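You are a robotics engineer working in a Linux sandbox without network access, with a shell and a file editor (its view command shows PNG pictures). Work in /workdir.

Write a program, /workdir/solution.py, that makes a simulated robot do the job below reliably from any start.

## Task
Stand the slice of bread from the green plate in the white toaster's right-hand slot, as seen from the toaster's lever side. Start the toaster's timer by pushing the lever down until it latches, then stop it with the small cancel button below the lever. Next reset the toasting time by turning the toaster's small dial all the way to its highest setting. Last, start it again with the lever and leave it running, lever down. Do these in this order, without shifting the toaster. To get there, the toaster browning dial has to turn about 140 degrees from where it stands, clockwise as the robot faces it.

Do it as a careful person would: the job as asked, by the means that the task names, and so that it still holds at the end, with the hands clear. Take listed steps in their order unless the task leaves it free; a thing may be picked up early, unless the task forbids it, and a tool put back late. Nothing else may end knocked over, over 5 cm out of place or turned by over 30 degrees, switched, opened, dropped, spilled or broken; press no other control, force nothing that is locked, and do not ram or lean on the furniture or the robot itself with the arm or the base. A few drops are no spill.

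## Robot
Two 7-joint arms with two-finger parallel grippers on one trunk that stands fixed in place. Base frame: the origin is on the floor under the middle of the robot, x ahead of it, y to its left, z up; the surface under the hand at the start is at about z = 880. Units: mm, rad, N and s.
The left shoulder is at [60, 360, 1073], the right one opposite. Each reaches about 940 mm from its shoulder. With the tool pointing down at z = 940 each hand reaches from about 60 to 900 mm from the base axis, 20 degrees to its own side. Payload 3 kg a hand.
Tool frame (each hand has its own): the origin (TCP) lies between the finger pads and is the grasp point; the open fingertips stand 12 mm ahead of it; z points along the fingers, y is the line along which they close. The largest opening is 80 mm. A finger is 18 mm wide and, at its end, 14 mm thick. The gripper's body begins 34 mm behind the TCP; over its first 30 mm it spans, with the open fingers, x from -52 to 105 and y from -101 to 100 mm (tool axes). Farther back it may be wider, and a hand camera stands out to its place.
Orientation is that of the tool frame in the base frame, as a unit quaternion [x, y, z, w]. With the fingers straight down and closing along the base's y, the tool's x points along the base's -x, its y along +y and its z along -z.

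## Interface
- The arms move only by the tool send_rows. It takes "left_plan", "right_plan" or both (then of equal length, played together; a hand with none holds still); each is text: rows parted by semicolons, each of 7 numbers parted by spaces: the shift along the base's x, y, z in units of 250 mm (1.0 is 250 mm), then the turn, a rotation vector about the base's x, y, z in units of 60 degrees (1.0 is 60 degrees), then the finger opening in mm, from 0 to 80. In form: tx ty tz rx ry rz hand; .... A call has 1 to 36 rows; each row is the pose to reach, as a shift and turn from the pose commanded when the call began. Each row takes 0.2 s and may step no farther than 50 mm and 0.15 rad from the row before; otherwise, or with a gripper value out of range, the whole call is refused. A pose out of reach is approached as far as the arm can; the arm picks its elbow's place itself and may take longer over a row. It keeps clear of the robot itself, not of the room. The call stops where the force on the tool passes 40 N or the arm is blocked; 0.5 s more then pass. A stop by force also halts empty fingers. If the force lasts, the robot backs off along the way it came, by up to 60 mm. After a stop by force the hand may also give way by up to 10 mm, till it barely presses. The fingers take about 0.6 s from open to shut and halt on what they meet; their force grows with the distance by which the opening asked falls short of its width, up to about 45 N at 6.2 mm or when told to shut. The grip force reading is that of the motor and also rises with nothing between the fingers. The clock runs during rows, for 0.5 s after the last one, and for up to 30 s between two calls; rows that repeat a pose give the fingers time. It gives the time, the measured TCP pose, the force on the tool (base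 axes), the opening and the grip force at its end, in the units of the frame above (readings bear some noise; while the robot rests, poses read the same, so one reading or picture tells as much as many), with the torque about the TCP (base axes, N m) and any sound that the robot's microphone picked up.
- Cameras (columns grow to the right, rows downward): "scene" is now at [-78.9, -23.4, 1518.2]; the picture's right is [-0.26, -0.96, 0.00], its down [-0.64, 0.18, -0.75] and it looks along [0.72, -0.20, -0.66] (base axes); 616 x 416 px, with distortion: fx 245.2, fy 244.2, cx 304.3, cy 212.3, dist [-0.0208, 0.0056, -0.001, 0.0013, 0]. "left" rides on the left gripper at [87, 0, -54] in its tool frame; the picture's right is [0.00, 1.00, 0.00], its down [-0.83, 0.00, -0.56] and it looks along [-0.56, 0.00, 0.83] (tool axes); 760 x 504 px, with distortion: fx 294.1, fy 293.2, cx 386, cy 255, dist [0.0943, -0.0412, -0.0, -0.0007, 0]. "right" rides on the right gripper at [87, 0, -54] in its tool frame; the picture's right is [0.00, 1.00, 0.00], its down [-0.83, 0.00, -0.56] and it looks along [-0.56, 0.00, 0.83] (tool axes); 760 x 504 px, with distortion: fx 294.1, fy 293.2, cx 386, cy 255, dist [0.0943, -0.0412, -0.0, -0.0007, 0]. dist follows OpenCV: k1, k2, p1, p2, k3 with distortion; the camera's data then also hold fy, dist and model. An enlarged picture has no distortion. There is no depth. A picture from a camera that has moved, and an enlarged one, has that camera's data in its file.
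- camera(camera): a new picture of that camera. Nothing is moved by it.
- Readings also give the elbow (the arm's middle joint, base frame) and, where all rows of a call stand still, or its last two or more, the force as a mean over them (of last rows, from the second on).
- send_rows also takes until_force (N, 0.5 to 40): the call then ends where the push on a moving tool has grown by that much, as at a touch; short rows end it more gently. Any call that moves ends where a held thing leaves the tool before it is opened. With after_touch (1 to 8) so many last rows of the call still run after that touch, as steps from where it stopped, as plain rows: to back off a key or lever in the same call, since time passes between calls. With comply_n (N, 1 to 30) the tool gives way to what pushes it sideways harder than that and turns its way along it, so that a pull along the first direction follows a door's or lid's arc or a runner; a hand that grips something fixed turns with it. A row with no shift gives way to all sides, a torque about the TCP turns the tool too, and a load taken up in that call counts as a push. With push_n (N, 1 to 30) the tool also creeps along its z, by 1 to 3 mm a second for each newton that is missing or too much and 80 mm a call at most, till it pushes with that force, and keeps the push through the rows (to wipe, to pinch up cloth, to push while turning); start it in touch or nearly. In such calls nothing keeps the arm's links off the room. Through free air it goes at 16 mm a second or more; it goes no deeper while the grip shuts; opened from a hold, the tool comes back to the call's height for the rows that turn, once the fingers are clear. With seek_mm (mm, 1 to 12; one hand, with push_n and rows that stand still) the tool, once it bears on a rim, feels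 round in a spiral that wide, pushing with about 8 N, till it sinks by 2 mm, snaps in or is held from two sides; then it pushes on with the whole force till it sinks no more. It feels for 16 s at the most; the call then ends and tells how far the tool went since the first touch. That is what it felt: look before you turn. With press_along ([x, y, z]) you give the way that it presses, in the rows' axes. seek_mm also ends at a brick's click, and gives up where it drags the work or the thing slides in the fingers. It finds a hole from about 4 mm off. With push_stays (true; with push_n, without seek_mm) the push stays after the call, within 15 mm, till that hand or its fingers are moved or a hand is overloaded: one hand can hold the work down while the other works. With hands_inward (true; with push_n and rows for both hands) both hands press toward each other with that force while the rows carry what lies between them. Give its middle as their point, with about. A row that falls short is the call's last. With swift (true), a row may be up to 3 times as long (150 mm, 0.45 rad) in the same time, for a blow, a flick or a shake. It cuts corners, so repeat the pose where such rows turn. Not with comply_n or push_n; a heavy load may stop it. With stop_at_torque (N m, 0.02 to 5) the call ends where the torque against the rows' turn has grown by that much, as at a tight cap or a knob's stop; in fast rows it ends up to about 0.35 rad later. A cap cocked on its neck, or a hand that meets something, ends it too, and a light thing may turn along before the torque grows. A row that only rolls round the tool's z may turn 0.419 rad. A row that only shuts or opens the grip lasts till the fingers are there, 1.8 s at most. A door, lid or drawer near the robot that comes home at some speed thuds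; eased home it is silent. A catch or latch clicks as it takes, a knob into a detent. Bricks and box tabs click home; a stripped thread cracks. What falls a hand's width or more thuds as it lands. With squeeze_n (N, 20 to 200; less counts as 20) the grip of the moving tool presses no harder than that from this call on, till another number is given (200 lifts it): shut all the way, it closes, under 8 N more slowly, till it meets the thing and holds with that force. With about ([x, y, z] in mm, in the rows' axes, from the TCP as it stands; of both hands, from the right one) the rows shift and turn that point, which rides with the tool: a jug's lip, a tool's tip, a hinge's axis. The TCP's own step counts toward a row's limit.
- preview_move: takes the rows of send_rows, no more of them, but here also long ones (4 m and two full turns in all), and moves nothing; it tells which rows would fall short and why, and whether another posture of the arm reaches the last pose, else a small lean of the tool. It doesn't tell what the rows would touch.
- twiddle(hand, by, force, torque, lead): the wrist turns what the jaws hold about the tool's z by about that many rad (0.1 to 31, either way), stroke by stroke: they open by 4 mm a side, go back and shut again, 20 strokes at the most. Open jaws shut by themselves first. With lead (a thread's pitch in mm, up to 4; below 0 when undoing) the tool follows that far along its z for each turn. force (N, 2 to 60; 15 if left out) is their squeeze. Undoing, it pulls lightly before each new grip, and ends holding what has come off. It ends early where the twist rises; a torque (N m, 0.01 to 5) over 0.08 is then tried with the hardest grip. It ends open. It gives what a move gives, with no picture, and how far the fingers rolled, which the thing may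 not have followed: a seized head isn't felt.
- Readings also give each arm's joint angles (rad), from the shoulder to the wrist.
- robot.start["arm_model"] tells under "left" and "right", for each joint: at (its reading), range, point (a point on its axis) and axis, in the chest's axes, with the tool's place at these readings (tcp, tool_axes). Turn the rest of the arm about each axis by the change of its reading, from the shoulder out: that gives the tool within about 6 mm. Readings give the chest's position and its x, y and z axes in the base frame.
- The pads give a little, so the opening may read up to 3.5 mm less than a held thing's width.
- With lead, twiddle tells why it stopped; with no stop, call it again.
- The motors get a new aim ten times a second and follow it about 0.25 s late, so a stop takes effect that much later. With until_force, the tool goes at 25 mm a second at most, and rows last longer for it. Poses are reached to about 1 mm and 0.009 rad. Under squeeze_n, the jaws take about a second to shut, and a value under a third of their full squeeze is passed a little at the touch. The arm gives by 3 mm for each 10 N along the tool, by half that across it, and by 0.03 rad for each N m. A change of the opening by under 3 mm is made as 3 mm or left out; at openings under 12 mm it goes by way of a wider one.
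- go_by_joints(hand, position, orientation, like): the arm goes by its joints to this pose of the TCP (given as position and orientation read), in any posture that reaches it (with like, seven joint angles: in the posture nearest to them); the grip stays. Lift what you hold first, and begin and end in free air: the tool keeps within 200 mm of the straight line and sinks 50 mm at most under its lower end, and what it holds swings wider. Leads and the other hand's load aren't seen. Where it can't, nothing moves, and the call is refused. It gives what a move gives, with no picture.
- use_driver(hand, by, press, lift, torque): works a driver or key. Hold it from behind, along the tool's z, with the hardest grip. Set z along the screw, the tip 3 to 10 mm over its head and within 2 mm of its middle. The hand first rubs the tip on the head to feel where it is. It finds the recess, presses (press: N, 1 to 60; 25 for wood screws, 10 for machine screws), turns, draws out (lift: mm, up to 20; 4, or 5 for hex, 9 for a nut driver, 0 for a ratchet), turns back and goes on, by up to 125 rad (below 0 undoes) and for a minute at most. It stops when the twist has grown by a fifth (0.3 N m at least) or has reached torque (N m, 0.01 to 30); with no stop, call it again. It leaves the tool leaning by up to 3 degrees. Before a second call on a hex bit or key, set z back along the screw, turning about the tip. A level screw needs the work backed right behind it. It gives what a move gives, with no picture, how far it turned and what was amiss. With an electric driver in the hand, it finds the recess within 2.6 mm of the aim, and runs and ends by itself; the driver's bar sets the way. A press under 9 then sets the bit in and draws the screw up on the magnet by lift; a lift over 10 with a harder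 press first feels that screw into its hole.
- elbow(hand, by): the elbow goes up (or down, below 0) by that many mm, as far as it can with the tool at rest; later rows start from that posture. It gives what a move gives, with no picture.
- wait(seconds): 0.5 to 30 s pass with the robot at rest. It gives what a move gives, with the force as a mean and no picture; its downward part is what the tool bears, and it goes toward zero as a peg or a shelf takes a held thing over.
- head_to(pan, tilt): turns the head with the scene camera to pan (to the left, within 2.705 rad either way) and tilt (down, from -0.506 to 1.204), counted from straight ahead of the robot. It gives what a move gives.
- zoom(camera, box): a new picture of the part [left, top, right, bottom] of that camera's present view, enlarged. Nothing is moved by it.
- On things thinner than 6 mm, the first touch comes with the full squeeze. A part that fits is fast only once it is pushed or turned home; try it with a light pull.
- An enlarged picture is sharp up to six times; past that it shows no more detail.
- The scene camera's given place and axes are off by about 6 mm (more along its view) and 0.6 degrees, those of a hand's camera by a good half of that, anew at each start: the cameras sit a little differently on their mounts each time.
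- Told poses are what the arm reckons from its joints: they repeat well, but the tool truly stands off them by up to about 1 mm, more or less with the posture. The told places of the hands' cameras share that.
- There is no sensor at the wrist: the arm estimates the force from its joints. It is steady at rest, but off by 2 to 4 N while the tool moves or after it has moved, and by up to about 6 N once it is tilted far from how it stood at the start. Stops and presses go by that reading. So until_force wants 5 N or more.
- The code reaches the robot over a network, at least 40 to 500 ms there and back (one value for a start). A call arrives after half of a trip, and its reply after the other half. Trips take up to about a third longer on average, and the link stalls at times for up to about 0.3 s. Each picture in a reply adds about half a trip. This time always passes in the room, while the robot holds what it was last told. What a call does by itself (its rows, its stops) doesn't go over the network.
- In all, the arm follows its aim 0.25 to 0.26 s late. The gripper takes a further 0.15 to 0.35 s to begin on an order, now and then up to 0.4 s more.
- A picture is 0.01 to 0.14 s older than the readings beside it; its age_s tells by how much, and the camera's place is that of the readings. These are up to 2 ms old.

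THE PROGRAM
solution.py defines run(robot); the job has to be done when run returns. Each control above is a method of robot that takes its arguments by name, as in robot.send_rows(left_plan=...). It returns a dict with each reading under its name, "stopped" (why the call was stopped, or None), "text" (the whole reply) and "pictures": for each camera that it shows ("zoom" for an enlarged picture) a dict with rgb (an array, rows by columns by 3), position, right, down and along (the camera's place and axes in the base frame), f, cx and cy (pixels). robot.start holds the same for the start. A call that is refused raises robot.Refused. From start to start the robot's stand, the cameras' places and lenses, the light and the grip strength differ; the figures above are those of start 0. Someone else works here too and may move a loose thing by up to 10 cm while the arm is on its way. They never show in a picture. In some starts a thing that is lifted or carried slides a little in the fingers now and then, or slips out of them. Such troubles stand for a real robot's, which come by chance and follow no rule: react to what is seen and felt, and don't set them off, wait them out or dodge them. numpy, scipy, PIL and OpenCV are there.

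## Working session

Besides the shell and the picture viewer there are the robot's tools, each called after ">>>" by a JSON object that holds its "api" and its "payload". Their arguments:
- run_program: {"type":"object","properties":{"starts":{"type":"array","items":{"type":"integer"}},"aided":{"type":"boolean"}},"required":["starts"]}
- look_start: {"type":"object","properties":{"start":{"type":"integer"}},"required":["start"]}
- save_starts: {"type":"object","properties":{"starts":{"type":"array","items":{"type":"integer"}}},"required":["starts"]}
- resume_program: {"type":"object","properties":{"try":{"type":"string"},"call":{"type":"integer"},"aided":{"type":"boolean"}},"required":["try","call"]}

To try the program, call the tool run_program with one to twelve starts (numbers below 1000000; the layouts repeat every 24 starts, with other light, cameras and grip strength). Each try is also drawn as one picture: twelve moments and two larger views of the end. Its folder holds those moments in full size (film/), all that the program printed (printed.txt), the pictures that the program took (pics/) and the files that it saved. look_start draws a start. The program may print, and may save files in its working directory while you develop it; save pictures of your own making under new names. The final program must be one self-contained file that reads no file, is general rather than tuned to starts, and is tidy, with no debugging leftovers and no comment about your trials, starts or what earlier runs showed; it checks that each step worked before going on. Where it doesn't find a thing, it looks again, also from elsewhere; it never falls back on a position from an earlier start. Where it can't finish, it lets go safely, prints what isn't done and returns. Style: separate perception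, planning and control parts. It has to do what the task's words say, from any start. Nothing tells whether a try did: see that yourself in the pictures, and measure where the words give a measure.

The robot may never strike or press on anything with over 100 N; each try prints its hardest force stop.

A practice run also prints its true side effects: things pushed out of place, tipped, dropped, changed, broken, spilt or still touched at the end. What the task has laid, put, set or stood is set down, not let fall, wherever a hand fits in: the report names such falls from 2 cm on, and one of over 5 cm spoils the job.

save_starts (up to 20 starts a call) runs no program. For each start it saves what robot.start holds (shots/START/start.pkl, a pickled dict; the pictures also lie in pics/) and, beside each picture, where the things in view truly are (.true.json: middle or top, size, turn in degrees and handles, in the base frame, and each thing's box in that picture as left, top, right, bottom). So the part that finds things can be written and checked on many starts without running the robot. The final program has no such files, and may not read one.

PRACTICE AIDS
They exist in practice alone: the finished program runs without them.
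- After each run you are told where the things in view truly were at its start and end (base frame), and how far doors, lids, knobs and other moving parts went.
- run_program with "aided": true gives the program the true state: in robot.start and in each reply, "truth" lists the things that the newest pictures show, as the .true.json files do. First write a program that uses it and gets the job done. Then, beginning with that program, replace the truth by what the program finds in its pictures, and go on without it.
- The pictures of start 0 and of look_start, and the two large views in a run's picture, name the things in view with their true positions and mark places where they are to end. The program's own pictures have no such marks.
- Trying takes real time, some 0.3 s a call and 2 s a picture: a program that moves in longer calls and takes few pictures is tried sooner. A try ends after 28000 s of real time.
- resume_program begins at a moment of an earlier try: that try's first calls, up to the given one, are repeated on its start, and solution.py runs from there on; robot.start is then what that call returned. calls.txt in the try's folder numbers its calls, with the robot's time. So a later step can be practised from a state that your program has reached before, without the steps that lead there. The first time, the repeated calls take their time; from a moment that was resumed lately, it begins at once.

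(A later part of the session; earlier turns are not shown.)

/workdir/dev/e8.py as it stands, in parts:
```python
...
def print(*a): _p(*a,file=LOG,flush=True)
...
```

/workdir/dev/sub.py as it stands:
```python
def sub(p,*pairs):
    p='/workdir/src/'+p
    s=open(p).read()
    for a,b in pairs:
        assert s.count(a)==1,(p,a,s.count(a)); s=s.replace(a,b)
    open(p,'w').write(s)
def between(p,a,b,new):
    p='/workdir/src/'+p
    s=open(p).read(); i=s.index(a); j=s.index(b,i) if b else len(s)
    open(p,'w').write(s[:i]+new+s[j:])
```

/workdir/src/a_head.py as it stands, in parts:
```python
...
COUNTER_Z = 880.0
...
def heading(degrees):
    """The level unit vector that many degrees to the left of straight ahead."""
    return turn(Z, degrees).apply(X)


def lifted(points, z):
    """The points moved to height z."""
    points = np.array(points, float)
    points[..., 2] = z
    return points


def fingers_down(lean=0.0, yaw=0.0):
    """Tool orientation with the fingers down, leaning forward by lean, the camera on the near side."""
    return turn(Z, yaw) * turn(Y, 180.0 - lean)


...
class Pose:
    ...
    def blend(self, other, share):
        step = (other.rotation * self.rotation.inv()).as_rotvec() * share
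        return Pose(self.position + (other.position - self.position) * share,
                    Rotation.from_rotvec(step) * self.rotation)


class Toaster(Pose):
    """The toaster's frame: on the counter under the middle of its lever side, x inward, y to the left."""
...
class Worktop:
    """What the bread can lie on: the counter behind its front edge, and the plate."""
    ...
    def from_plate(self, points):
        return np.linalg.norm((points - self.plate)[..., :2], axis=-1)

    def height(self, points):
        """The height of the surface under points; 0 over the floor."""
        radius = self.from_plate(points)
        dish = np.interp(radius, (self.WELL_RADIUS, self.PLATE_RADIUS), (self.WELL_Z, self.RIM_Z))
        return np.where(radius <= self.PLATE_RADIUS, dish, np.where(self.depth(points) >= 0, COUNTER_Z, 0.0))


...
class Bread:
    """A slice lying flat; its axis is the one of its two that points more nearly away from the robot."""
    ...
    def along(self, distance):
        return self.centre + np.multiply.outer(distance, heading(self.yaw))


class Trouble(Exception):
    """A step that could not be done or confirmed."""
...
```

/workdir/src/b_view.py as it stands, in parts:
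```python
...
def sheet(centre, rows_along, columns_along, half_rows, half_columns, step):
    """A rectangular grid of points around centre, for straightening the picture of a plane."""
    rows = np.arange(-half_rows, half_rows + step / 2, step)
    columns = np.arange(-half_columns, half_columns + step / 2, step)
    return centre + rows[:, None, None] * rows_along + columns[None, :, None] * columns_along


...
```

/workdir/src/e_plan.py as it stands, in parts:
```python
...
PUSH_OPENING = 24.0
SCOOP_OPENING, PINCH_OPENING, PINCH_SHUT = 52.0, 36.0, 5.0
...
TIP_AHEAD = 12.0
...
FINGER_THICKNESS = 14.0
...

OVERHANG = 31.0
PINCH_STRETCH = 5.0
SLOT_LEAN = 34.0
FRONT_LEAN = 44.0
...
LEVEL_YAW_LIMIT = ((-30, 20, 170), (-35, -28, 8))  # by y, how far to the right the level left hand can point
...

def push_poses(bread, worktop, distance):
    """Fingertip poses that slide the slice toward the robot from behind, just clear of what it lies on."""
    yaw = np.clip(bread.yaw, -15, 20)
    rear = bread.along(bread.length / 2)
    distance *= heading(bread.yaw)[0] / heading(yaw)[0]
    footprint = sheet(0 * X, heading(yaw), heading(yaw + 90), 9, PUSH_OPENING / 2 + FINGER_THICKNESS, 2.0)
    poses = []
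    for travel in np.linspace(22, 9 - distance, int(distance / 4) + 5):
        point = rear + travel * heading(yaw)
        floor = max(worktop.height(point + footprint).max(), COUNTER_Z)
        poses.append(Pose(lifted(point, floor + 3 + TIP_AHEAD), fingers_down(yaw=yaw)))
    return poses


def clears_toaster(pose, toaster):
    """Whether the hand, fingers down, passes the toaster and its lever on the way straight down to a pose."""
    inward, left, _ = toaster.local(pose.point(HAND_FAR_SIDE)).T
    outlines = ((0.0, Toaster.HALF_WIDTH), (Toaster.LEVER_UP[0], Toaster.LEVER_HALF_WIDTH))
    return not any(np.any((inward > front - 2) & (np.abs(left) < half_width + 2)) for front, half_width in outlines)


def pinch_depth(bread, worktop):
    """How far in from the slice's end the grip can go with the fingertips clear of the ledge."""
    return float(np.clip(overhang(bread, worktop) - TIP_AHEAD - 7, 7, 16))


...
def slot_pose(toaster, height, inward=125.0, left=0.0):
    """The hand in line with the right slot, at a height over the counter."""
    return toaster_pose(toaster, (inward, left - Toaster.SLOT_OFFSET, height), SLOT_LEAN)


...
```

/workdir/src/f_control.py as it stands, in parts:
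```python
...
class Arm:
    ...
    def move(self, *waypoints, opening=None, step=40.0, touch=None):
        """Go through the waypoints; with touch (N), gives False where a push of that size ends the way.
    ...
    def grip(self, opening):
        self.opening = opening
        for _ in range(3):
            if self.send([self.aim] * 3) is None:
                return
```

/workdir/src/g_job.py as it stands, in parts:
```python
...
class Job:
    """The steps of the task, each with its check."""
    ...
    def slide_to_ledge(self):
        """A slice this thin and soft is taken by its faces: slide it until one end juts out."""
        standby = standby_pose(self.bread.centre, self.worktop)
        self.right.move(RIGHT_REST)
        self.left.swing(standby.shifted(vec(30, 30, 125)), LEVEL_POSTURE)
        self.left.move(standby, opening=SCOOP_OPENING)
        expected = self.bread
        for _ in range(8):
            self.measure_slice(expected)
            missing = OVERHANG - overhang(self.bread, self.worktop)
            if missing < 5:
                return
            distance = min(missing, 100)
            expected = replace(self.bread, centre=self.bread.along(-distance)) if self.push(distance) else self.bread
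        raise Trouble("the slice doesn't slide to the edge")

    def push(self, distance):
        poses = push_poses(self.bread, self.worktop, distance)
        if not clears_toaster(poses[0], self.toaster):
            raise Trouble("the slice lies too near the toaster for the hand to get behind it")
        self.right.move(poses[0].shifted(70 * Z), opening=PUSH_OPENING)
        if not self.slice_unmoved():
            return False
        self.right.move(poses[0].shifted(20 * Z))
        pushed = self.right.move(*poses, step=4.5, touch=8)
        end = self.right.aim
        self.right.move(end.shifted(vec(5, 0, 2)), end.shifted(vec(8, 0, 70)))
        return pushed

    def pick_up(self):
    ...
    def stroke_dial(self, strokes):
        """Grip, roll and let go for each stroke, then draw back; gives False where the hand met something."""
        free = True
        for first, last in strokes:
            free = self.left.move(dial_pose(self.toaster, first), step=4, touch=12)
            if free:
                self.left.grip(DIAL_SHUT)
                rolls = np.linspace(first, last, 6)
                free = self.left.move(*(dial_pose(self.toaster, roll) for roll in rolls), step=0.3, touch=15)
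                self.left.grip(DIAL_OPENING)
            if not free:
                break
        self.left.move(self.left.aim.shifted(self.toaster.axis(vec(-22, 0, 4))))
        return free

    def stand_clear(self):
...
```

```bash
cd /workdir && rm -rf src_027 && cp -r src src_027 && cd dev && python - <<'E'
from sub import *
between('e_plan.py','def push_poses(','def clears_toaster(','''def fingertip_floor(point, yaw, worktop):
    """The greatest height of plate or counter under the downward fingertips."""
    footprint = sheet(point, heading(yaw), heading(yaw + 90), 9, PUSH_OPENING / 2 + FINGER_THICKNESS, 2.0)
    return max(worktop.height(footprint).max(), COUNTER_Z)


def push_poses(bread, worktop, distance):
    """Fingertip poses that slide the slice toward the robot from behind, just clear of what it lies on."""
    yaw = np.clip(bread.yaw, -15, 20)
    poses = []
    for travel in np.linspace(22, 9 - distance, int(distance / 4) + 5):
        point = bread.along(bread.length / 2) + travel * heading(yaw)
        poses.append(Pose(lifted(point, fingertip_floor(point, yaw, worktop) + 3 + TIP_AHEAD), fingers_down(yaw=yaw)))
    return poses


def drag_poses(bread, worktop, distance):
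    """Fingertip poses that rest lightly on the slice, draw it toward the robot and turn it square to the edge."""
    poses = []
    for share in np.linspace(0, 1, 13):
        point = bread.centre - share * distance * heading(bread.yaw)[0] * worktop.inward
        yaw = (0.5 - share) * bread.yaw
        top = fingertip_floor(point, yaw, worktop) + Bread.THICKNESS
        poses.append(Pose(lifted(point, top - DRAG_DEPTH + TIP_AHEAD), fingers_down(yaw=yaw)))
    return poses


''')
sub('e_plan.py',('''def pinch_depth(''','''def slide_poses(bread, worktop, toaster, distance):
    """Push a slice that lies on the plate with room behind it, else drag it; None if the toaster is in the way."""
    on_plate = worktop.from_plate(bread.centre) < Worktop.PLATE_RADIUS
    ways = (way(bread, worktop, distance) for way in ((push_poses, drag_poses) if on_plate else (drag_poses,)))
    return next((poses for poses in ways if clears_toaster(poses[0], toaster)), None)


def pinch_depth('''),
('''OVERHANG = 31.0
''','''OVERHANG = 31.0
DRAG_DEPTH = 3.0
'''))
sub('g_job.py',('''        poses = push_poses(self.bread, self.worktop, distance)
        if not clears_toaster(poses[0], self.toaster):
            raise Trouble("the slice lies too near the toaster for the hand to get behind it")
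''','''        poses = slide_poses(self.bread, self.worktop, self.toaster, distance)
        if poses is None:
            raise Trouble("the slice lies too near the toaster for the hand to get at it")
'''))
E
cd /workdir; cat > dev/e14.py <<'E'


# experiment: y110: drop in front of the toaster; others: force a drag on the plate
_ins=Job.insert; _cnt=[0]
def _insert(self,hang):
    _cnt[0]+=1
    if _cnt[0]==1 and self.toaster.position[1]>85:
        self.left.move(slot_pose(self.toaster, Toaster.HEIGHT + hang + 18, -30, Toaster.SLOT_OFFSET), step=25)
        self.left.grip(20); self.left.grip(PINCH_SHUT)
    return _ins(self,hang)
Job.insert=_insert
_sl=slide_poses; _c2=[0]
def slide_poses(b,w,t,d):
    _c2[0]+=1
    if t.position[1]<85 and _c2[0]==1: return drag_poses(b,w,d)
    return _sl(b,w,t,d)
def _stop(self): print('end of experiment'); raise Trouble('x')
Job.start_toaster=_stop
E
dev/exp.sh dev/e14.py
```

```text
(no output)
```

>>> {"api": "run_program", "payload": {"starts": [1,4,7,2], "aided": true}}

```text
start 1: the program ran to its end; ended at 226 s after 103 calls; force stops 0; side effects: none; picture: runs/028_start1/film.png
truly, at the start (base frame, mm): slice of bread middle [516.0, -59.0, 898.0]; toaster lever middle [771.0, 110.0, 1006.0], slid to -0.0 (shut 0.0, open 76.0); toaster cancel button middle [665.0, 140.0, 918.0], slid to -0.0 (shut 0.0, open 2.0); toaster browning dial middle [661.0, 80.0, 918.0], turned to 100.0 degrees (shut 0.0, open 250.0); little oven temperature dial middle [632.0, 319.0, 1072.0], turned to -0.0 degrees (shut 0.0, open 270.0); little oven timer dial middle [632.0, 319.0, 974.0], turned to 0.0 degrees (shut 0.0, open 270.0); thyme drawer middle [941.0, -214.0, 1332.0], slid to -0.0 (shut 0.0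, open 105.0); bay drawer middle [941.0, -114.0, 1332.0], slid to -0.0 (shut 0.0, open 105.0); nigella drawer middle [941.0, -214.0, 1432.0], slid to 0.0 (shut 0.0, open 105.0); fenugreek drawer middle [941.0, -114.0, 1432.0], slid to 0.0 (shut 0.0, open 105.0); milk feeding bottle middle [630.0, -250.0, 939.0], turned -90.0 degrees; clove drawer middle [941.0, -14.0, 1332.0], slid to -0.0 (shut 0.0, open 105.0); yoghurt maker cover middle [840.0, -160.0, 994.0], turned -90.0 degrees; little oven door middle [647.0, 539.0, 1023.0], turned to -0.0 degrees (shut 0.0, open 88.0); yoghurt milk glass middle [675.0, -169.0, 911.0], turned 90.0 degrees; rosebud drawer middle [941.0, -14.0, 1432.0], slid to 0.0 (shut 0.0, open 105.0)
truly, at the end (base frame, mm): slice of bread middle [827.0, 78.0, 1050.0]; right toaster slot top [802.0, 82.0, 1000.0], turned 0.0 degrees; toaster lever middle [771.0, 110.0, 1006.0], slid to -0.0 (shut 0.0, open 76.0); toaster cancel button middle [665.0, 140.0, 918.0], slid to -0.0 (shut 0.0, open 2.0); toaster browning dial middle [661.0, 80.0, 918.0], turned to 100.0 degrees (shut 0.0, open 250.0); saffron drawer middle [941.0, 86.0, 1332.0], slid to -0.0 (shut 0.0, open 105.0); little oven temperature dial middle [632.0, 319.0, 1072.0], turned to -0.0 degrees (shut 0.0, open 270.0); clove drawer middle [941.0, -14.0, 1332.0], slid to -0.0 (shut 0.0, open 105.0); toaster middle [802.0, 110.0, 975.0], turned -90.0 degrees; lamb cube middle [520.0, -382.0, 902.0], turned 90.0 degrees; lamb cube middle [520.0, -338.0, 902.0], turned 110.0 degrees; lamb cube middle [480.0, -360.0, 902.0], turned 130.0 degrees; mace drawer middle [941.0, 86.0, 1432.0], slid to 0.0 (shut 0.0, open 105.0); milk feeding bottle middle [630.0, -250.0, 939.0], turned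 -90.0 degrees; painted plate middle [505.0, -360.0, 892.0], turned 90.0 degrees; rosebud drawer middle [941.0, -14.0, 1432.0], slid to 0.0 (shut 0.0, open 105.0)
truly, parts that move: toaster lever slides from 0 (shut) to 76 (open) mm: -0 at the start, -0 to -0 on the way, -0 at the end; toaster cancel button slides from 0 (shut) to 2 (open) mm: -0 at the start, -0 to -0 on the way, -0 at the end; toaster browning dial turns from 0 (shut) to 250 (open) degrees: 100 at the start, 100 to 100 on the way, 100 at the end; little oven temperature dial turns from 0 (shut) to 270 (open) degrees: -0 at the start, -0 to -0 on the way, -0 at the end; little oven timer dial turns from 0 (shut) to 270 (open) degrees: 0 at the start, 0 to 0 on the way, 0 at the end; thyme drawer slides from 0 (shut) to 105 (open) mm: -0 at the start, -0 to -0 on the way, -0 at the end; bay drawer slides from 0 (shut) to 105 (open) mm: -0 at the start, -0 to -0 on the way, -0 at the end; nigella drawer slides from 0 (shut) to 105 (open) mm: 0 at the start, 0 to 0 on the way, 0 at the end
end of experiment
Stopped: x. Not done: start the toaster; stop it with the cancel button; turn the dial to its highest setting; start it again; take the hand away.

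start 4: the program ran to its end; ended at 131 s after 74 calls; force stops 0; side effects: none; picture: runs/028_start4/film.png
truly, at the start (base frame, mm): slice of bread middle [516.0, -60.0, 898.0]; toaster lever middle [771.0, 110.0, 1006.0], slid to -0.0 (shut 0.0, open 76.0); toaster cancel button middle [665.0, 140.0, 918.0], slid to -0.0 (shut 0.0, open 2.0); toaster browning dial middle [662.0, 80.0, 918.0], turned to 100.0 degrees (shut 0.0, open 250.0); little oven temperature dial middle [633.0, 319.0, 1072.0], turned to -0.0 degrees (shut 0.0, open 270.0); little oven timer dial middle [633.0, 319.0, 974.0], turned to 0.0 degrees (shut 0.0, open 270.0); little oven door middle [647.0, 539.0, 1023.0], turned to -0.0 degrees (shut 0.0, open 88.0); toaster middle [802.0, 110.0, 975.0], turned -90.0 degrees; thyme drawer middle [941.0, -214.0, 1332.0], slid to -0.0 (shut 0.0, open 105.0); milk feeding bottle middle [630.0, -250.0, 939.0], turned -90.0 degrees; saffron drawer middle [941.0, 86.0, 1332.0], slid to -0.0 (shut 0.0, open 105.0); bay drawer middle [941.0, -114.0, 1332.0], slid to -0.0 (shut 0.0, open 105.0); lamb cube middle [520.0, -338.0, 902.0], turned 110.0 degrees; yoghurt milk glass middle [675.0, -169.0, 911.0], turned 90.0 degrees; yoghurt maker cover middle [840.0, -160.0, 994.0], turned -90.0 degrees; lamb cube middle [480.0, -360.0, 902.0], turned 130.0 degrees
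truly, at the end (base frame, mm): slice of bread middle [793.0, 87.0, 1049.0]; toaster lever middle [771.0, 110.0, 1006.0], slid to -0.0 (shut 0.0, open 76.0); toaster cancel button middle [665.0, 140.0, 918.0], slid to -0.0 (shut 0.0, open 2.0); toaster browning dial middle [662.0, 80.0, 918.0], turned to 100.0 degrees (shut 0.0, open 250.0); saffron drawer middle [941.0, 86.0, 1332.0], slid to -0.0 (shut 0.0, open 105.0); little oven temperature dial middle [633.0, 319.0, 1072.0], turned to -0.0 degrees (shut 0.0, open 270.0); clove drawer middle [941.0, -14.0, 1332.0], slid to -0.0 (shut 0.0, open 105.0); toaster middle [802.0, 110.0, 975.0], turned -90.0 degrees; lamb cube middle [520.0, -382.0, 902.0], turned 90.0 degrees; lamb cube middle [520.0, -338.0, 902.0], turned 110.0 degrees; lamb cube middle [480.0, -360.0, 902.0], turned 130.0 degrees; milk feeding bottle middle [630.0, -250.0, 939.0], turned -90.0 degrees; painted plate middle [505.0, -360.0, 892.0], turned 90.0 degrees; bay drawer middle [941.0, -114.0, 1332.0], slid to -0.0 (shut 0.0, open 105.0); little oven timer dial middle [633.0, 319.0, 974.0], turned to 0.0 degrees (shut 0.0, open 270.0); yoghurt maker cover middle [840.0, -160.0, 994.0], turned -90.0 degrees
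truly, parts that move: toaster lever slides from 0 (shut) to 76 (open) mm: -0 at the start, -0 to -0 on the way, -0 at the end; toaster cancel button slides from 0 (shut) to 2 (open) mm: -0 at the start, -0 to -0 on the way, -0 at the end; toaster browning dial turns from 0 (shut) to 250 (open) degrees: 100 at the start, 100 to 100 on the way, 100 at the end; little oven temperature dial turns from 0 (shut) to 270 (open) degrees: -0 at the start, -0 to -0 on the way, -0 at the end; little oven timer dial turns from 0 (shut) to 270 (open) degrees: 0 at the start, 0 to 0 on the way, 0 at the end; little oven door turns from 0 (shut) to 88 (open) degrees: -0 at the start, -0 to -0 on the way, -0 at the end; thyme drawer slides from 0 (shut) to 105 (open) mm: -0 at the start, -0 to -0 on the way, -0 at the end; saffron drawer slides from 0 (shut) to 105 (open) mm: -0 at the start, -0 to -0 on the way, -0 at the end
end of experiment
Stopped: x. Not done: start the toaster; stop it with the cancel button; turn the dial to its highest setting; start it again; take the hand away.

start 7: the program ran to its end; ended at 165 s after 79 calls; force stops 0; side effects: none; picture: runs/028_start7/film.png
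truly, at the start (base frame, mm): slice of bread middle [516.0, -59.0, 898.0]; toaster lever middle [771.0, 110.0, 1006.0], slid to -0.0 (shut 0.0, open 76.0); toaster cancel button middle [665.0, 140.0, 918.0], slid to -0.0 (shut 0.0, open 2.0); toaster browning dial middle [661.0, 80.0, 918.0], turned to 100.0 degrees (shut 0.0, open 250.0); little oven temperature dial middle [632.0, 319.0, 1072.0], turned to -0.0 degrees (shut 0.0, open 270.0); milk feeding bottle middle [630.0, -250.0, 939.0], turned -90.0 degrees; yoghurt maker cover middle [840.0, -160.0, 994.0], turned -90.0 degrees; yoghurt milk glass middle [675.0, -169.0, 911.0], turned 90.0 degrees; bay drawer middle [941.0, -114.0, 1332.0], slid to -0.0 (shut 0.0, open 105.0); little oven timer dial middle [632.0, 319.0, 974.0], turned to 0.0 degrees (shut 0.0, open 270.0); clove drawer middle [941.0, -14.0, 1332.0], slid to -0.0 (shut 0.0, open 105.0); painted plate middle [515.0, -60.0, 892.0], turned 90.0 degrees; yoghurt maker button middle [741.0, -160.0, 896.0], slid to -0.0 (shut 0.0, open 3.0); fennel drawer middle [941.0, -314.0, 1332.0], slid to -0.0 (shut 0.0, open 105.0); lamb cube middle [520.0, -338.0, 902.0], turned 110.0 degrees; saffron drawer middle [941.0, 86.0, 1332.0], slid to -0.0 (shut 0.0, open 105.0)
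truly, at the end (base frame, mm): slice of bread middle [835.0, 89.0, 1054.0]; right toaster slot top [802.0, 82.0, 1000.0], turned 0.0 degrees; toaster lever middle [771.0, 110.0, 1006.0], slid to -0.0 (shut 0.0, open 76.0); toaster cancel button middle [665.0, 140.0, 918.0], slid to -0.0 (shut 0.0, open 2.0); toaster browning dial middle [661.0, 80.0, 918.0], turned to 100.0 degrees (shut 0.0, open 250.0); saffron drawer middle [941.0, 86.0, 1332.0], slid to -0.0 (shut 0.0, open 105.0); little oven temperature dial middle [632.0, 319.0, 1072.0], turned to -0.0 degrees (shut 0.0, open 270.0); clove drawer middle [941.0, -14.0, 1332.0], slid to -0.0 (shut 0.0, open 105.0); toaster middle [802.0, 110.0, 975.0], turned -90.0 degrees; lamb cube middle [520.0, -382.0, 902.0], turned 90.0 degrees; lamb cube middle [520.0, -338.0, 902.0], turned 110.0 degrees; lamb cube middle [480.0, -360.0, 902.0], turned 130.0 degrees; milk feeding bottle middle [630.0, -250.0, 939.0], turned -90.0 degrees; painted plate middle [505.0, -360.0, 892.0], turned 90.0 degrees; bay drawer middle [941.0, -114.0, 1332.0], slid to -0.0 (shut 0.0, open 105.0); little oven timer dial middle [632.0, 319.0, 974.0], turned to 0.0 degrees (shut 0.0, open 270.0)
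truly, parts that move: toaster lever slides from 0 (shut) to 76 (open) mm: -0 at the start, -0 to -0 on the way, -0 at the end; toaster cancel button slides from 0 (shut) to 2 (open) mm: -0 at the start, -0 to -0 on the way, -0 at the end; toaster browning dial turns from 0 (shut) to 250 (open) degrees: 100 at the start, 100 to 100 on the way, 100 at the end; little oven temperature dial turns from 0 (shut) to 270 (open) degrees: -0 at the start, -0 to -0 on the way, -0 at the end; bay drawer slides from 0 (shut) to 105 (open) mm: -0 at the start, -0 to -0 on the way, -0 at the end; little oven timer dial turns from 0 (shut) to 270 (open) degrees: 0 at the start, 0 to 0 on the way, 0 at the end; clove drawer slides from 0 (shut) to 105 (open) mm: -0 at the start, -0 to -0 on the way, -0 at the end; yoghurt maker button slides from 0 (shut) to 3 (open) mm: -0 at the start, -0 to -0 on the way, -0 at the end
end of experiment
Stopped: x. Not done: start the toaster; stop it with the cancel button; turn the dial to its highest setting; start it again; take the hand away.

start 2: the program ran to its end; ended at 100 s after 51 calls; force stops 0; side effects: none; picture: runs/028_start2/film.png
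truly, at the start (base frame, mm): slice of bread middle [516.0, -110.0, 898.0]; toaster lever middle [771.0, 60.0, 1006.0], slid to -0.0 (shut 0.0, open 76.0); toaster cancel button middle [665.0, 90.0, 918.0], slid to -0.0 (shut 0.0, open 2.0); toaster browning dial middle [662.0, 30.0, 918.0], turned to 100.0 degrees (shut 0.0, open 250.0); little oven temperature dial middle [633.0, 269.0, 1072.0], turned to -0.0 degrees (shut 0.0, open 270.0); little oven timer dial middle [633.0, 269.0, 974.0], turned to 0.0 degrees (shut 0.0, open 270.0); little oven door middle [647.0, 489.0, 1023.0], turned to -0.0 degrees (shut 0.0, open 88.0); painted plate middle [515.0, -110.0, 892.0], turned 90.0 degrees; milk feeding bottle middle [630.0, -300.0, 939.0], turned -90.0 degrees
truly, at the end (base frame, mm): slice of bread middle [792.0, 26.0, 1054.0]; toaster lever middle [771.0, 60.0, 1006.0], slid to -0.0 (shut 0.0, open 76.0); toaster cancel button middle [665.0, 90.0, 918.0], slid to -0.0 (shut 0.0, open 2.0); toaster browning dial middle [662.0, 30.0, 918.0], turned to 100.0 degrees (shut 0.0, open 250.0); little oven temperature dial middle [633.0, 269.0, 1072.0], turned to -0.0 degrees (shut 0.0, open 270.0); clove drawer middle [941.0, -64.0, 1332.0], slid to -0.0 (shut 0.0, open 105.0); toaster middle [802.0, 60.0, 975.0], turned -90.0 degrees; milk feeding bottle middle [630.0, -300.0, 939.0], turned -90.0 degrees; lamb cube middle [520.0, -388.0, 902.0], turned 110.0 degrees; lamb cube middle [520.0, -432.0, 902.0], turned 90.0 degrees; mace drawer middle [941.0, 36.0, 1432.0], slid to 0.0 (shut 0.0, open 105.0); lamb cube middle [480.0, -410.0, 902.0], turned 130.0 degrees; painted plate middle [505.0, -410.0, 892.0], turned 90.0 degrees; rosebud drawer middle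 [941.0, -64.0, 1432.0], slid to 0.0 (shut 0.0, open 105.0); bay drawer middle [941.0, -164.0, 1332.0], slid to -0.0 (shut 0.0, open 105.0); little oven timer dial middle [633.0, 269.0, 974.0], turned to 0.0 degrees (shut 0.0, open 270.0)
truly, parts that move: toaster lever slides from 0 (shut) to 76 (open) mm: -0 at the start, -0 to -0 on the way, -0 at the end; toaster cancel button slides from 0 (shut) to 2 (open) mm: -0 at the start, -0 to -0 on the way, -0 at the end; toaster browning dial turns from 0 (shut) to 250 (open) degrees: 100 at the start, 100 to 100 on the way, 100 at the end; little oven temperature dial turns from 0 (shut) to 270 (open) degrees: -0 at the start, -0 to -0 on the way, -0 at the end; little oven timer dial turns from 0 (shut) to 270 (open) degrees: 0 at the start, 0 to 0 on the way, 0 at the end; little oven door turns from 0 (shut) to 88 (open) degrees: -0 at the start, -0 to -0 on the way, -0 at the end; fennel drawer slides from 0 (shut) to 105 (open) mm: -0 at the start, -0 to -0 on the way, -0 at the end; mastic drawer slides from 0 (shut) to 105 (open) mm: -0 at the start, -0 to -0 on the way, -0 at the end
end of experiment
Stopped: x. Not done: start the toaster; stop it with the cancel button; turn the dial to its highest setting; start it again; take the hand away.
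```

```bash
cd /workdir && for s in 1 4 7; do echo "== $s"; sed -n '/^47 /,$p' runs/028_start$s/log.txt | grep  "measure_slice cam\|overhang\|push send right [0-9][0-9]\|hanging\|still_lies F\|find_bread\|pick_up send.* w [4-6]\.\|insert send" | awk '/find_bread/{if(p~/find_bread/){print;p="";next} p=$0;next} {print}' | cut -c1-112 | head -36; done; echo "== 2"; grep  "measure_slice cam\|overhang\|push send right [0-9][0-9]" runs/028_start2/log.txt | cut -c1-112
```

```text
== 1
48 measure_slice camera right [('bread', 494.0, 174.0, 887.0, ''), ('aster', 802.0, 110.0, 975.0, '')]
   > find_bread bread [490.8 173.5 892. ] yaw 1.2 110x114
   > overhang -29.987539397702676
52 push send right 18 t 117.3 [429.6, 176.0, 902.0] F [1.3, 1.5, 2.3] w 24.3 0.0 
55 measure_slice camera right [('bread', 434.0, 176.0, 886.0, ''), ('aster', 802.0, 110.0, 975.0, '')]
   > find_bread bread [431.6 175.2 892. ] yaw -0.2 110x114
   > overhang 29.006175372593134
   > overhang 29.006175372593134
62 pick_up send left 3 t 138.7 [386.6, 175.5, 886.2] F [1.8, 3.0, 2.1] w 4.8 0.3  [ 144.  224. 1358.] [0.984, 0.
76 measure_slice camera right [('bread', 434.0, 176.0, 886.0, ''), ('aster', 802.0, 110.0, 975.0, '')]
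   > find_bread bread [432.  175.5 892. ] yaw 0.0 110x114
   > overhang 29.000842678363142
   > overhang 29.000842678363142
83 pick_up send left 3 t 191.4 [387.0, 175.9, 886.6] F [0.7, 2.6, 1.7] w 4.5 1.8  [ 144.  223. 1357.] [0.991, 0.
84 pick_up send left 25 t 197.3 [486.7, 176.8, 994.9] F [-0.2, -1.9, 1.9] w 4.5 1.9  [ 119.  338. 1393.] [0.618,
85 pick_up send left 9 t 200.1 [487.0, 177.2, 1120.2] F [0.2, 0.7, 1.1] w 4.5 1.5  [ -11.  405. 1389.] [0.497, -
   > overhang 29.000842678363142
86 insert send left 11 t 203.2 [626.2, 110.4, 1192.3] F [0.8, 1.0, 1.1] w 4.5 2.1  [ 108.  339. 1395.] [0.522, -
88 insert send left 13 t 208.2 [789.1, 80.6, 1192.7] F [-0.3, 1.0, 0.2] w 4.5 1.5  [ 247.  275. 1327.] [0.454, 0
   > hanging_offset None
   > hanging_offset None
   > hanging_offset None
   > hanging_offset None
   > hanging_offset None
   > hanging_offset None
95 insert send left 6 t 214.3 [789.4, 81.3, 1155.1] F [1.1, 0.1, 2.4] w 4.5 1.0  [ 249.  274. 1325.] [0.456, 0.4
96 insert send left 8 t 216.8 [789.1, 81.0, 1103.9] F [0.7, 0.6, 1.3] w 4.5 1.6  [ 254.  267. 1319.] [0.499, 0.4
   > hanging_offset -0.5
98 insert send left 3 t 219.6 [789.0, 81.0, 1103.9] F [0.7, 0.6, 1.5] w 59.7 0.1  [ 254.  267. 1319.] [0.499, 0.
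99 insert send left 2 t 220.9 [789.4, 81.0, 1155.4] F [0.9, -0.4, 0.8] w 59.7 0.0  [ 248.  271. 1325.] [0.492, 0
100 insert send left 4 t 222.6 [694.1, 81.7, 1194.4] F [2.9, 0.8, 1.2] w 79.8 0.1  [ 168.  303. 1376.] [0.565, 0
== 4
48 measure_slice camera right [('bread', 422.0, 205.0, 885.0, ''), ('aster', 802.0, 110.0, 975.0, '')]
   > find_bread bread [422.4 202.  892. ] yaw 42.0 106x112
   > overhang 36.999866189604575
   > overhang 36.999866189604575
55 pick_up send left 3 t 104.5 [391.5, 176.6, 884.2] F [2.0, -0.5, 2.2] w 5.8 0.6  [ 148.  223. 1356.] [0.972, 0
57 pick_up send left 20 t 109.2 [460.7, 239.8, 986.8] F [1.0, -3.0, 0.6] w 5.0 1.3  [  37.  422. 1393.] [0.651, 
58 pick_up send left 8 t 111.4 [460.6, 239.3, 1120.0] F [0.6, -1.7, 0.4] w 5.0 1.5  [ -29.  501. 1354.] [0.792, 
   > overhang 36.999866189604575
59 insert send left 14 t 114.8 [637.8, 110.0, 1183.0] F [-0.7, 0.5, -1.0] w 5.0 1.4  [ 123.  340. 1393.] [0.997,
61 insert send left 12 t 118.8 [792.7, 82.3, 1182.9] F [-0.5, 0.1, 0.7] w 5.0 1.6  [ 237.  238. 1319.] [0.798, 0
   > hanging_offset -3.5
   > hanging_offset -6.0
   > hanging_offset -3.5
   > hanging_offset -3.5
66 insert send left 7 t 121.3 [792.7, 86.6, 1144.5] F [1.1, -0.9, 2.2] w 5.0 0.4  [ 238.  236. 1317.] [0.798, 0.
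67 insert send left 8 t 123.5 [792.8, 82.4, 1093.9] F [1.2, -0.9, 1.9] w 5.0 1.4  [ 244.  228. 1308.] [0.796, 0.
   > hanging_offset -5.0
69 insert send left 3 t 125.6 [792.9, 82.9, 1093.8] F [1.0, -1.1, 1.6] w 59.6 0.0  [ 245.  229. 1309.] [0.791, 0
70 insert send left 3 t 126.8 [793.5, 83.3, 1154.8] F [1.1, -1.0, 1.5] w 59.6 0.1  [ 239.  238. 1318.] [0.784, 0
71 insert send left 4 t 128.2 [698.4, 82.9, 1194.6] F [1.1, -0.9, 0.3] w 79.6 0.1  [ 164.  285. 1373.] [0.974, 0
== 7
48 measure_slice camera right [('bread', 509.0, 125.0, 887.0, ''), ('aster', 802.0, 110.0, 975.0, '')]
   > find_bread bread [504.4 124.9 892. ] yaw -42.0 117x108
   > overhang -75.99865245098353
52 push send right 21 t 113.5 [430.1, 124.3, 901.8] F [1.8, -0.2, 2.0] w 23.8 0.1 
55 measure_slice camera right [('bread', 434.0, 128.0, 886.0, ''), ('aster', 802.0, 110.0, 975.0, '')]
   > find_bread bread [431.8 127.  892. ] yaw -2.4 114x108
   > overhang 29.245750272711575
   > overhang 29.245750272711575
62 pick_up send left 3 t 132.9 [385.0, 128.8, 886.0] F [1.6, 2.4, -1.4] w 5.0 4.1 stopped in row 3 (left hand): 
63 pick_up send left 3 t 134.3 [385.0, 128.8, 886.0] F [1.7, 2.3, -1.3] w 4.7 3.0  [ 136.  216. 1356.] [1.091, 0
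64 pick_up send left 25 t 140.2 [488.8, 125.8, 999.3] F [-1.7, 1.5, -0.5] w 4.7 2.6  [ 118.  330. 1393.] [0.726,
65 pick_up send left 8 t 142.6 [488.6, 126.0, 1119.9] F [0.6, 0.4, -2.3] w 4.7 2.8  [  20.  398. 1395.] [0.63, -
   > overhang 29.245750272711575
66 insert send left 11 t 145.7 [636.6, 112.2, 1196.8] F [-1.2, 2.1, -0.7] w 4.7 3.0  [ 116.  338. 1394.] [0.625,
68 insert send left 12 t 150.2 [791.7, 83.9, 1196.1] F [0.6, 0.7, -1.3] w 4.7 2.8  [ 244.  265. 1325.] [0.562, 0
   > hanging_offset -3.0
   > hanging_offset -3.0
71 insert send left 7 t 153.5 [791.4, 86.7, 1159.0] F [-2.1, 1.3, -1.3] w 4.7 3.0  [ 245.  264. 1325.] [0.564, 0
72 insert send left 8 t 155.9 [791.3, 83.8, 1108.0] F [-1.3, 2.5, -2.0] w 4.7 2.8  [ 251.  259. 1318.] [0.569, 0
   > hanging_offset -0.5
74 insert send left 3 t 158.6 [791.3, 83.8, 1108.1] F [-1.3, 2.7, -1.9] w 59.8 0.1  [ 251.  259. 1318.] [0.569, 
75 insert send left 2 t 159.8 [791.9, 84.1, 1154.9] F [-1.6, 1.2, -0.3] w 59.8 0.1  [ 246.  264. 1323.] [0.562, 
76 insert send left 4 t 161.4 [695.8, 83.6, 1194.6] F [0.2, 1.1, 0.2] w 79.9 0.0  [ 167.  300. 1375.] [0.66, 0.1
== 2
13 measure_slice camera right [('bread', 516.0, -110.0, 898.0, ''), ('aster', 802.0, 60.0, 975.0, '')]
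   > overhang -52.969616493510216
17 push send right 24 t 41.0 [431.0, -111.8, 922.5] F [0.1, -0.7, 2.1] w 23.8 0.1 
20 measure_slice camera right [('bread', 435.0, -110.0, 906.0, ''), ('aster', 802.0, 60.0, 975.0, '')]
   > overhang 24.92139977997431
27 measure_slice camera right [('bread', 428.0, -111.0, 906.0, ''), ('aster', 802.0, 60.0, 975.0, '')]
   > overhang 32.80361914757049
   > overhang 32.80361914757049
   > overhang 32.80361914757049
```

```bash
cd /workdir/dev && python - <<'E'
from sub import *
sub('e_plan.py',('''draw it toward the robot and turn it square to the edge."""
    poses = []
''','''draw it toward the robot and turn it to suit the pinch."""
    twist = np.clip(np.interp(bread.centre[1], *LEVEL_YAW_LIMIT) + SLOT_LEAN, 10, 25) - bread.yaw
    poses = []
'''),
('''yaw = (0.5 - share) * bread.yaw''','''yaw = (share - 0.5) * twist'''))
sub('g_job.py',('''self.bread.along(-distance)) if self.push(distance) else self.bread''','''self.bread.along(-distance)) if self.slide(distance) else self.bread'''),
('''    def push(self, distance):
''','''    def slide(self, distance):
        """Slide the slice toward the robot; gives False where it had moved or the fingers met something."""
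'''),
('''        pushed = self.right.move(*poses, step=4.5, touch=8)''','''        free = self.right.move(*poses, step=4.5, touch=8)'''),
('''        return pushed
''','''        return free
'''))
E
cd /workdir; cat > dev/e15.py <<'E'


# experiment: drop once (y110: in front of the toaster; x717: over the toaster's front edge; else half way), whole job
_ins=Job.insert; _cnt=[0]
def _insert(self,hang):
    _cnt[0]+=1
    if _cnt[0]==1:
        x,y=self.toaster.position[:2]
        goal=slot_pose(self.toaster, Toaster.HEIGHT + hang + 18, -30, Toaster.SLOT_OFFSET)
        if y<85 and x<690: goal=self.left.aim.blend(goal,.55)
        self.left.move(goal, step=25)
        self.left.grip(20); self.left.grip(PINCH_SHUT)
    return _ins(self,hang)
Job.insert=_insert
E
dev/exp.sh dev/e15.py; awk 'length>120' src/*.py
```

```text
(no output)
```

>>> {"api": "run_program", "payload": {"starts": [11,13,3,8], "aided": true}}

```text
start 11: the program ran to its end; ended at 233 s after 140 calls; force stops 0; side effects: none; picture: runs/029_start11/film.png
truly, at the start (base frame, mm): slice of bread middle [516.0, -60.0, 898.0]; toaster lever middle [771.0, 110.0, 1006.0], slid to -0.0 (shut 0.0, open 76.0); toaster cancel button middle [665.0, 140.0, 918.0], slid to -0.0 (shut 0.0, open 2.0); toaster browning dial middle [662.0, 80.0, 918.0], turned to 100.0 degrees (shut 0.0, open 250.0); little oven temperature dial middle [633.0, 319.0, 1072.0], turned to -0.0 degrees (shut 0.0, open 270.0); little oven timer dial middle [633.0, 319.0, 974.0], turned to 0.0 degrees (shut 0.0, open 270.0); little oven door middle [647.0, 539.0, 1023.0], turned to -0.0 degrees (shut 0.0, open 88.0); toaster middle [802.0, 110.0, 975.0], turned -90.0 degrees; milk feeding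 bottle middle [630.0, -250.0, 939.0], turned -90.0 degrees; painted plate middle [515.0, -60.0, 892.0], turned 90.0 degrees
truly, at the end (base frame, mm): slice of bread middle [807.0, 87.0, 974.0]; toaster lever middle [771.0, 110.0, 931.0], slid to 75.4 (shut 0.0, open 76.0); toaster cancel button middle [665.0, 140.0, 918.0], slid to -0.0 (shut 0.0, open 2.0); toaster browning dial middle [661.0, 80.0, 918.0], turned to 250.0 degrees (shut 0.0, open 250.0); little oven temperature dial middle [633.0, 319.0, 1072.0], turned to -0.0 degrees (shut 0.0, open 270.0); lamb cube middle [520.0, -382.0, 902.0], turned 90.0 degrees; lamb cube middle [520.0, -338.0, 902.0], turned 110.0 degrees; little oven timer dial middle [633.0, 319.0, 974.0], turned to 0.0 degrees (shut 0.0, open 270.0); lamb cube middle [480.0, -360.0, 902.0], turned 130.0 degrees; milk feeding bottle middle [630.0, -250.0, 939.0], turned -90.0 degrees; painted plate middle [505.0, -360.0, 892.0], turned 90.0 degrees; painted plate middle [580.0, -580.0, 892.0], turned 90.0 degrees; mincer crank middle [351.0, -580.0, 938.0], turned to -0.0 degrees (shut 0.0, open 360.0); yoghurt milk glass middle [675.0, -169.0, 911.0], turned 90.0 degrees; mastic drawer middle [941.0, -414.0, 1332.0], slid to -0.0 (shut 0.0, open 105.0); churn crank middle [850.0, -641.0, 1131.0], turned to -0.0 degrees (shut 0.0, open 360.0)
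truly, parts that move: toaster lever slides from 0 (shut) to 76 (open) mm: -0 at the start, -0 to 75.7 on the way, 75.4 at the end; toaster cancel button slides from 0 (shut) to 2 (open) mm: -0 at the start, -0 to 2 on the way, -0 at the end; toaster browning dial turns from 0 (shut) to 250 (open) degrees: 100 at the start, 100 to 250 on the way, 250 at the end; little oven temperature dial turns from 0 (shut) to 270 (open) degrees: -0 at the start, -0 to -0 on the way, -0 at the end; little oven timer dial turns from 0 (shut) to 270 (open) degrees: 0 at the start, 0 to 0 on the way, 0 at the end; little oven door turns from 0 (shut) to 88 (open) degrees: -0 at the start, -0 to -0 on the way, -0 at the end; mincer crank turns from 0 (shut) to 360 (open) degrees: -0 at the start, -0 to -0 on the way, -0 at the end; saffron drawer slides from 0 (shut) to 105 (open) mm: -0 at the start, -0 to -0 on the way, -0 at the end
Done: the slice is in the right slot and the toaster runs at its highest setting.

start 13: the program ran to its end; ended at 110 s after 53 calls; force stops 0; side effects: bread slice on the floor; picture: runs/029_start13/film.png
truly, at the start (base frame, mm): slice of bread middle [516.0, -60.0, 898.0]; toaster lever middle [771.0, 110.0, 1006.0], slid to -0.0 (shut 0.0, open 76.0); toaster cancel button middle [665.0, 140.0, 918.0], slid to -0.0 (shut 0.0, open 2.0); toaster browning dial middle [662.0, 80.0, 918.0], turned to 100.0 degrees (shut 0.0, open 250.0); little oven temperature dial middle [633.0, 319.0, 1072.0], turned to -0.0 degrees (shut 0.0, open 270.0); little oven timer dial middle [633.0, 319.0, 974.0], turned to 0.0 degrees (shut 0.0, open 270.0); little oven door middle [647.0, 539.0, 1023.0], turned to -0.0 degrees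 (shut 0.0, open 88.0); painted plate middle [515.0, -60.0, 892.0], turned 90.0 degrees; milk feeding bottle middle [630.0, -250.0, 939.0], turned -90.0 degrees; toaster middle [802.0, 110.0, 975.0], turned -90.0 degrees; yoghurt milk glass middle [675.0, -169.0, 911.0], turned 90.0 degrees; lamb cube middle [520.0, -338.0, 902.0], turned 110.0 degrees; lamb cube middle [480.0, -360.0, 902.0], turned 130.0 degrees; painted plate middle [505.0, -360.0, 892.0], turned 90.0 degrees; yoghurt maker cover middle [840.0, -160.0, 994.0], turned -90.0 degrees; yoghurt maker button middle [741.0, -160.0, 896.0], slid to -0.0 (shut 0.0, open 3.0)
truly, at the end (base frame, mm): toaster lever middle [771.0, 110.0, 1006.0], slid to -0.0 (shut 0.0, open 76.0); toaster cancel button middle [665.0, 140.0, 918.0], slid to -0.0 (shut 0.0, open 2.0); toaster browning dial middle [662.0, 80.0, 918.0], turned to 100.0 degrees (shut 0.0, open 250.0); painted plate middle [515.0, -60.0, 892.0], turned 90.0 degrees; yoghurt milk glass middle [675.0, -169.0, 911.0], turned 90.0 degrees; milk feeding bottle middle [630.0, -250.0, 939.0], turned -90.0 degrees; yoghurt maker button middle [741.0, -160.0, 896.0], slid to -0.0 (shut 0.0, open 3.0); yoghurt maker cover middle [840.0, -160.0, 994.0], turned -90.0 degrees; toaster middle [802.0, 110.0, 975.0], turned -90.0 degrees; little oven temperature dial middle [633.0, 319.0, 1072.0], turned to -0.0 degrees (shut 0.0, open 270.0); yoghurt maker middle [840.0, -160.0, 918.0], turned -90.0 degrees; lamb cube middle [520.0, -338.0, 902.0], turned 110.0 degrees; little oven timer dial middle [633.0, 319.0, 974.0], turned to 0.0 degrees (shut 0.0, open 270.0); lamb cube middle [480.0, -360.0, 902.0], turned 130.0 degrees; painted plate middle [505.0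, -360.0, 892.0], turned 90.0 degrees; lamb cube middle [520.0, -382.0, 902.0], turned 90.0 degrees
truly, parts that move: toaster lever slides from 0 (shut) to 76 (open) mm: -0 at the start, -0 to -0 on the way, -0 at the end; toaster cancel button slides from 0 (shut) to 2 (open) mm: -0 at the start, -0 to -0 on the way, -0 at the end; toaster browning dial turns from 0 (shut) to 250 (open) degrees: 100 at the start, 100 to 100 on the way, 100 at the end; little oven temperature dial turns from 0 (shut) to 270 (open) degrees: -0 at the start, -0 to -0 on the way, -0 at the end; little oven timer dial turns from 0 (shut) to 270 (open) degrees: 0 at the start, 0 to 0 on the way, 0 at the end; little oven door turns from 0 (shut) to 88 (open) degrees: -0 at the start, -0 to -0 on the way, -0 at the end; yoghurt maker button slides from 0 (shut) to 3 (open) mm: -0 at the start, -0 to -0 on the way, -0 at the end; mincer crank turns from 0 (shut) to 360 (open) degrees: -0 at the start, -0 to -0 on the way, -0 at the end
Stopped: the slice isn't to be seen on the plate or the counter. Not done: stand the slice in the right slot; start the toaster; stop it with the cancel button; turn the dial to its highest setting; start it again; take the hand away.

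start 3: the program ran to its end; ended at 297 s after 173 calls; force stops 0; side effects: none; picture: runs/029_start3/film.png
truly, at the start (base frame, mm): slice of bread middle [566.0, -109.0, 898.0]; toaster lever middle [821.0, 60.0, 1006.0], slid to -0.0 (shut 0.0, open 76.0); toaster cancel button middle [715.0, 90.0, 918.0], slid to -0.0 (shut 0.0, open 2.0); toaster browning dial middle [712.0, 30.0, 918.0], turned to 100.0 degrees (shut 0.0, open 250.0); little oven temperature dial middle [683.0, 269.0, 1072.0], turned to -0.0 degrees (shut 0.0, open 270.0); little oven timer dial middle [683.0, 269.0, 974.0], turned to 0.0 degrees (shut 0.0, open 270.0); little oven door middle [697.0, 489.0, 1023.0], turned to -0.0 degrees (shut 0.0, open 88.0); milk feeding bottle middle [680.0, -300.0, 939.0], turned -90.0 degrees; lamb cube middle [570.0, -388.0, 902.0], turned 110.0 degrees; painted plate middle [565.0, -110.0, 892.0], turned 90.0 degrees; lamb cube middle [530.0, -410.0, 902.0], turned 130.0 degrees; yoghurt milk glass middle [725.0, -219.0, 911.0], turned 90.0 degrees; lamb cube middle [570.0, -432.0, 902.0], turned 90.0 degrees; painted plate middle [555.0, -410.0, 892.0], turned 90.0 degrees; yoghurt maker cover middle [890.0, -210.0, 994.0], turned -90.0 degrees; yoghurt maker button middle [791.0, -210.0, 896.0], slid to -0.0 (shut 0.0, open 3.0)
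truly, at the end (base frame, mm): toaster lever middle [821.0, 60.0, 931.0], slid to 75.4 (shut 0.0, open 76.0); toaster cancel button middle [715.0, 90.0, 918.0], slid to -0.0 (shut 0.0, open 2.0); toaster browning dial middle [712.0, 30.0, 918.0], turned to 250.0 degrees (shut 0.0, open 250.0); little oven temperature dial middle [683.0, 269.0, 1072.0], turned to -0.0 degrees (shut 0.0, open 270.0); lamb cube middle [570.0, -388.0, 902.0], turned 110.0 degrees; lamb cube middle [530.0, -410.0, 902.0], turned 130.0 degrees; lamb cube middle [570.0, -432.0, 902.0], turned 90.0 degrees; milk feeding bottle middle [680.0, -300.0, 939.0], turned -90.0 degrees; painted plate middle [555.0, -410.0, 892.0], turned 90.0 degrees; little oven timer dial middle [683.0, 269.0, 974.0], turned to 0.0 degrees (shut 0.0, open 270.0); yoghurt milk glass middle [725.0, -219.0, 911.0], turned 90.0 degrees; mincer crank middle [402.0, -630.0, 938.0], turned to -0.0 degrees (shut 0.0, open 360.0); little oven door middle [697.0, 489.0, 1023.0], turned to -0.0 degrees (shut 0.0, open 88.0); painted plate middle [630.0, -630.0, 892.0], turned 90.0 degrees; painted plate middle [565.0, -110.0, 892.0], turned 90.0 degrees
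truly, parts that move: toaster lever slides from 0 (shut) to 76 (open) mm: -0 at the start, -0 to 75.5 on the way, 75.4 at the end; toaster cancel button slides from 0 (shut) to 2 (open) mm: -0 at the start, -0 to 2 on the way, -0 at the end; toaster browning dial turns from 0 (shut) to 250 (open) degrees: 100 at the start, 100 to 250 on the way, 250 at the end; little oven temperature dial turns from 0 (shut) to 270 (open) degrees: -0 at the start, -0 to -0 on the way, -0 at the end; little oven timer dial turns from 0 (shut) to 270 (open) degrees: 0 at the start, 0 to 0 on the way, 0 at the end; little oven door turns from 0 (shut) to 88 (open) degrees: -0 at the start, -0 to -0 on the way, -0 at the end; yoghurt maker button slides from 0 (shut) to 3 (open) mm: -0 at the start, -0 to -0 on the way, -0 at the end; mincer crank turns from 0 (shut) to 360 (open) degrees: -0 at the start, -0 to -0 on the way, -0 at the end
Done: the slice is in the right slot and the toaster runs at its highest setting.

start 8: the program ran to its end; ended at 90 s after 49 calls; force stops 0; side effects: none; picture: runs/029_start8/film.png
truly, at the start (base frame, mm): slice of bread middle [516.0, -109.0, 898.0]; toaster lever middle [771.0, 60.0, 1006.0], slid to -0.0 (shut 0.0, open 76.0); toaster cancel button middle [665.0, 90.0, 918.0], slid to -0.0 (shut 0.0, open 2.0); toaster browning dial middle [662.0, 30.0, 918.0], turned to 100.0 degrees (shut 0.0, open 250.0); little oven temperature dial middle [633.0, 269.0, 1072.0], turned to -0.0 degrees (shut 0.0, open 270.0); little oven timer dial middle [633.0, 269.0, 974.0], turned to 0.0 degrees (shut 0.0, open 270.0); little oven door middle [647.0, 489.0, 1023.0], turned to -0.0 degrees (shut 0.0, open 88.0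); milk feeding bottle middle [630.0, -300.0, 939.0], turned -90.0 degrees; bay drawer middle [941.0, -164.0, 1332.0], slid to -0.0 (shut 0.0, open 105.0); yoghurt milk glass middle [675.0, -219.0, 911.0], turned 90.0 degrees; lamb cube middle [520.0, -388.0, 902.0], turned 110.0 degrees; painted plate middle [515.0, -110.0, 892.0], turned 90.0 degrees
truly, at the end (base frame, mm): slice of bread middle [712.0, -32.0, 919.0]; toaster lever middle [771.0, 60.0, 1006.0], slid to -0.0 (shut 0.0, open 76.0); toaster cancel button middle [665.0, 90.0, 918.0], slid to -0.0 (shut 0.0, open 2.0); toaster browning dial middle [662.0, 30.0, 918.0], turned to 100.0 degrees (shut 0.0, open 250.0); toaster middle [802.0, 60.0, 975.0], turned -90.0 degrees; yoghurt maker cover middle [840.0, -210.0, 994.0], turned -90.0 degrees; yoghurt maker button middle [741.0, -210.0, 896.0], slid to -0.0 (shut 0.0, open 3.0); yoghurt milk glass middle [675.0, -219.0, 911.0], turned 90.0 degrees; yoghurt maker middle [840.0, -210.0, 918.0], turned -90.0 degrees; painted plate middle [515.0, -110.0, 892.0], turned 90.0 degrees; yoghurt maker cord middle [966.0, -133.0, 946.0]; milk feeding bottle middle [630.0, -300.0, 939.0], turned -90.0 degrees; yoghurt maker plug middle [1024.0, -130.0, 1060.0], turned -90.0 degrees; clove drawer middle [941.0, -64.0, 1332.0], slid to -0.0 (shut 0.0, open 105.0); saffron drawer middle [941.0, 36.0, 1332.0], slid to -0.0 (shut 0.0, open 105.0); bay drawer middle [941.0, -164.0, 1332.0], slid to -0.0 (shut 0.0, open 105.0)
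truly, parts that move: toaster lever slides from 0 (shut) to 76 (open) mm: -0 at the start, -0 to -0 on the way, -0 at the end; toaster cancel button slides from 0 (shut) to 2 (open) mm: -0 at the start, -0 to -0 on the way, -0 at the end; toaster browning dial turns from 0 (shut) to 250 (open) degrees: 100 at the start, 100 to 100 on the way, 100 at the end; little oven temperature dial turns from 0 (shut) to 270 (open) degrees: -0 at the start, -0 to -0 on the way, -0 at the end; little oven timer dial turns from 0 (shut) to 270 (open) degrees: 0 at the start, 0 to 0 on the way, 0 at the end; little oven door turns from 0 (shut) to 88 (open) degrees: -0 at the start, -0 to -0 on the way, -0 at the end; bay drawer slides from 0 (shut) to 105 (open) mm: -0 at the start, -0 to -0 on the way, -0 at the end; yoghurt maker button slides from 0 (shut) to 3 (open) mm: -0 at the start, -0 to -0 on the way, -0 at the end
Stopped: the right arm stopped: out of reach. Not done: stand the slice in the right slot; start the toaster; stop it with the cancel button; turn the dial to its highest setting; start it again; take the hand away.
```

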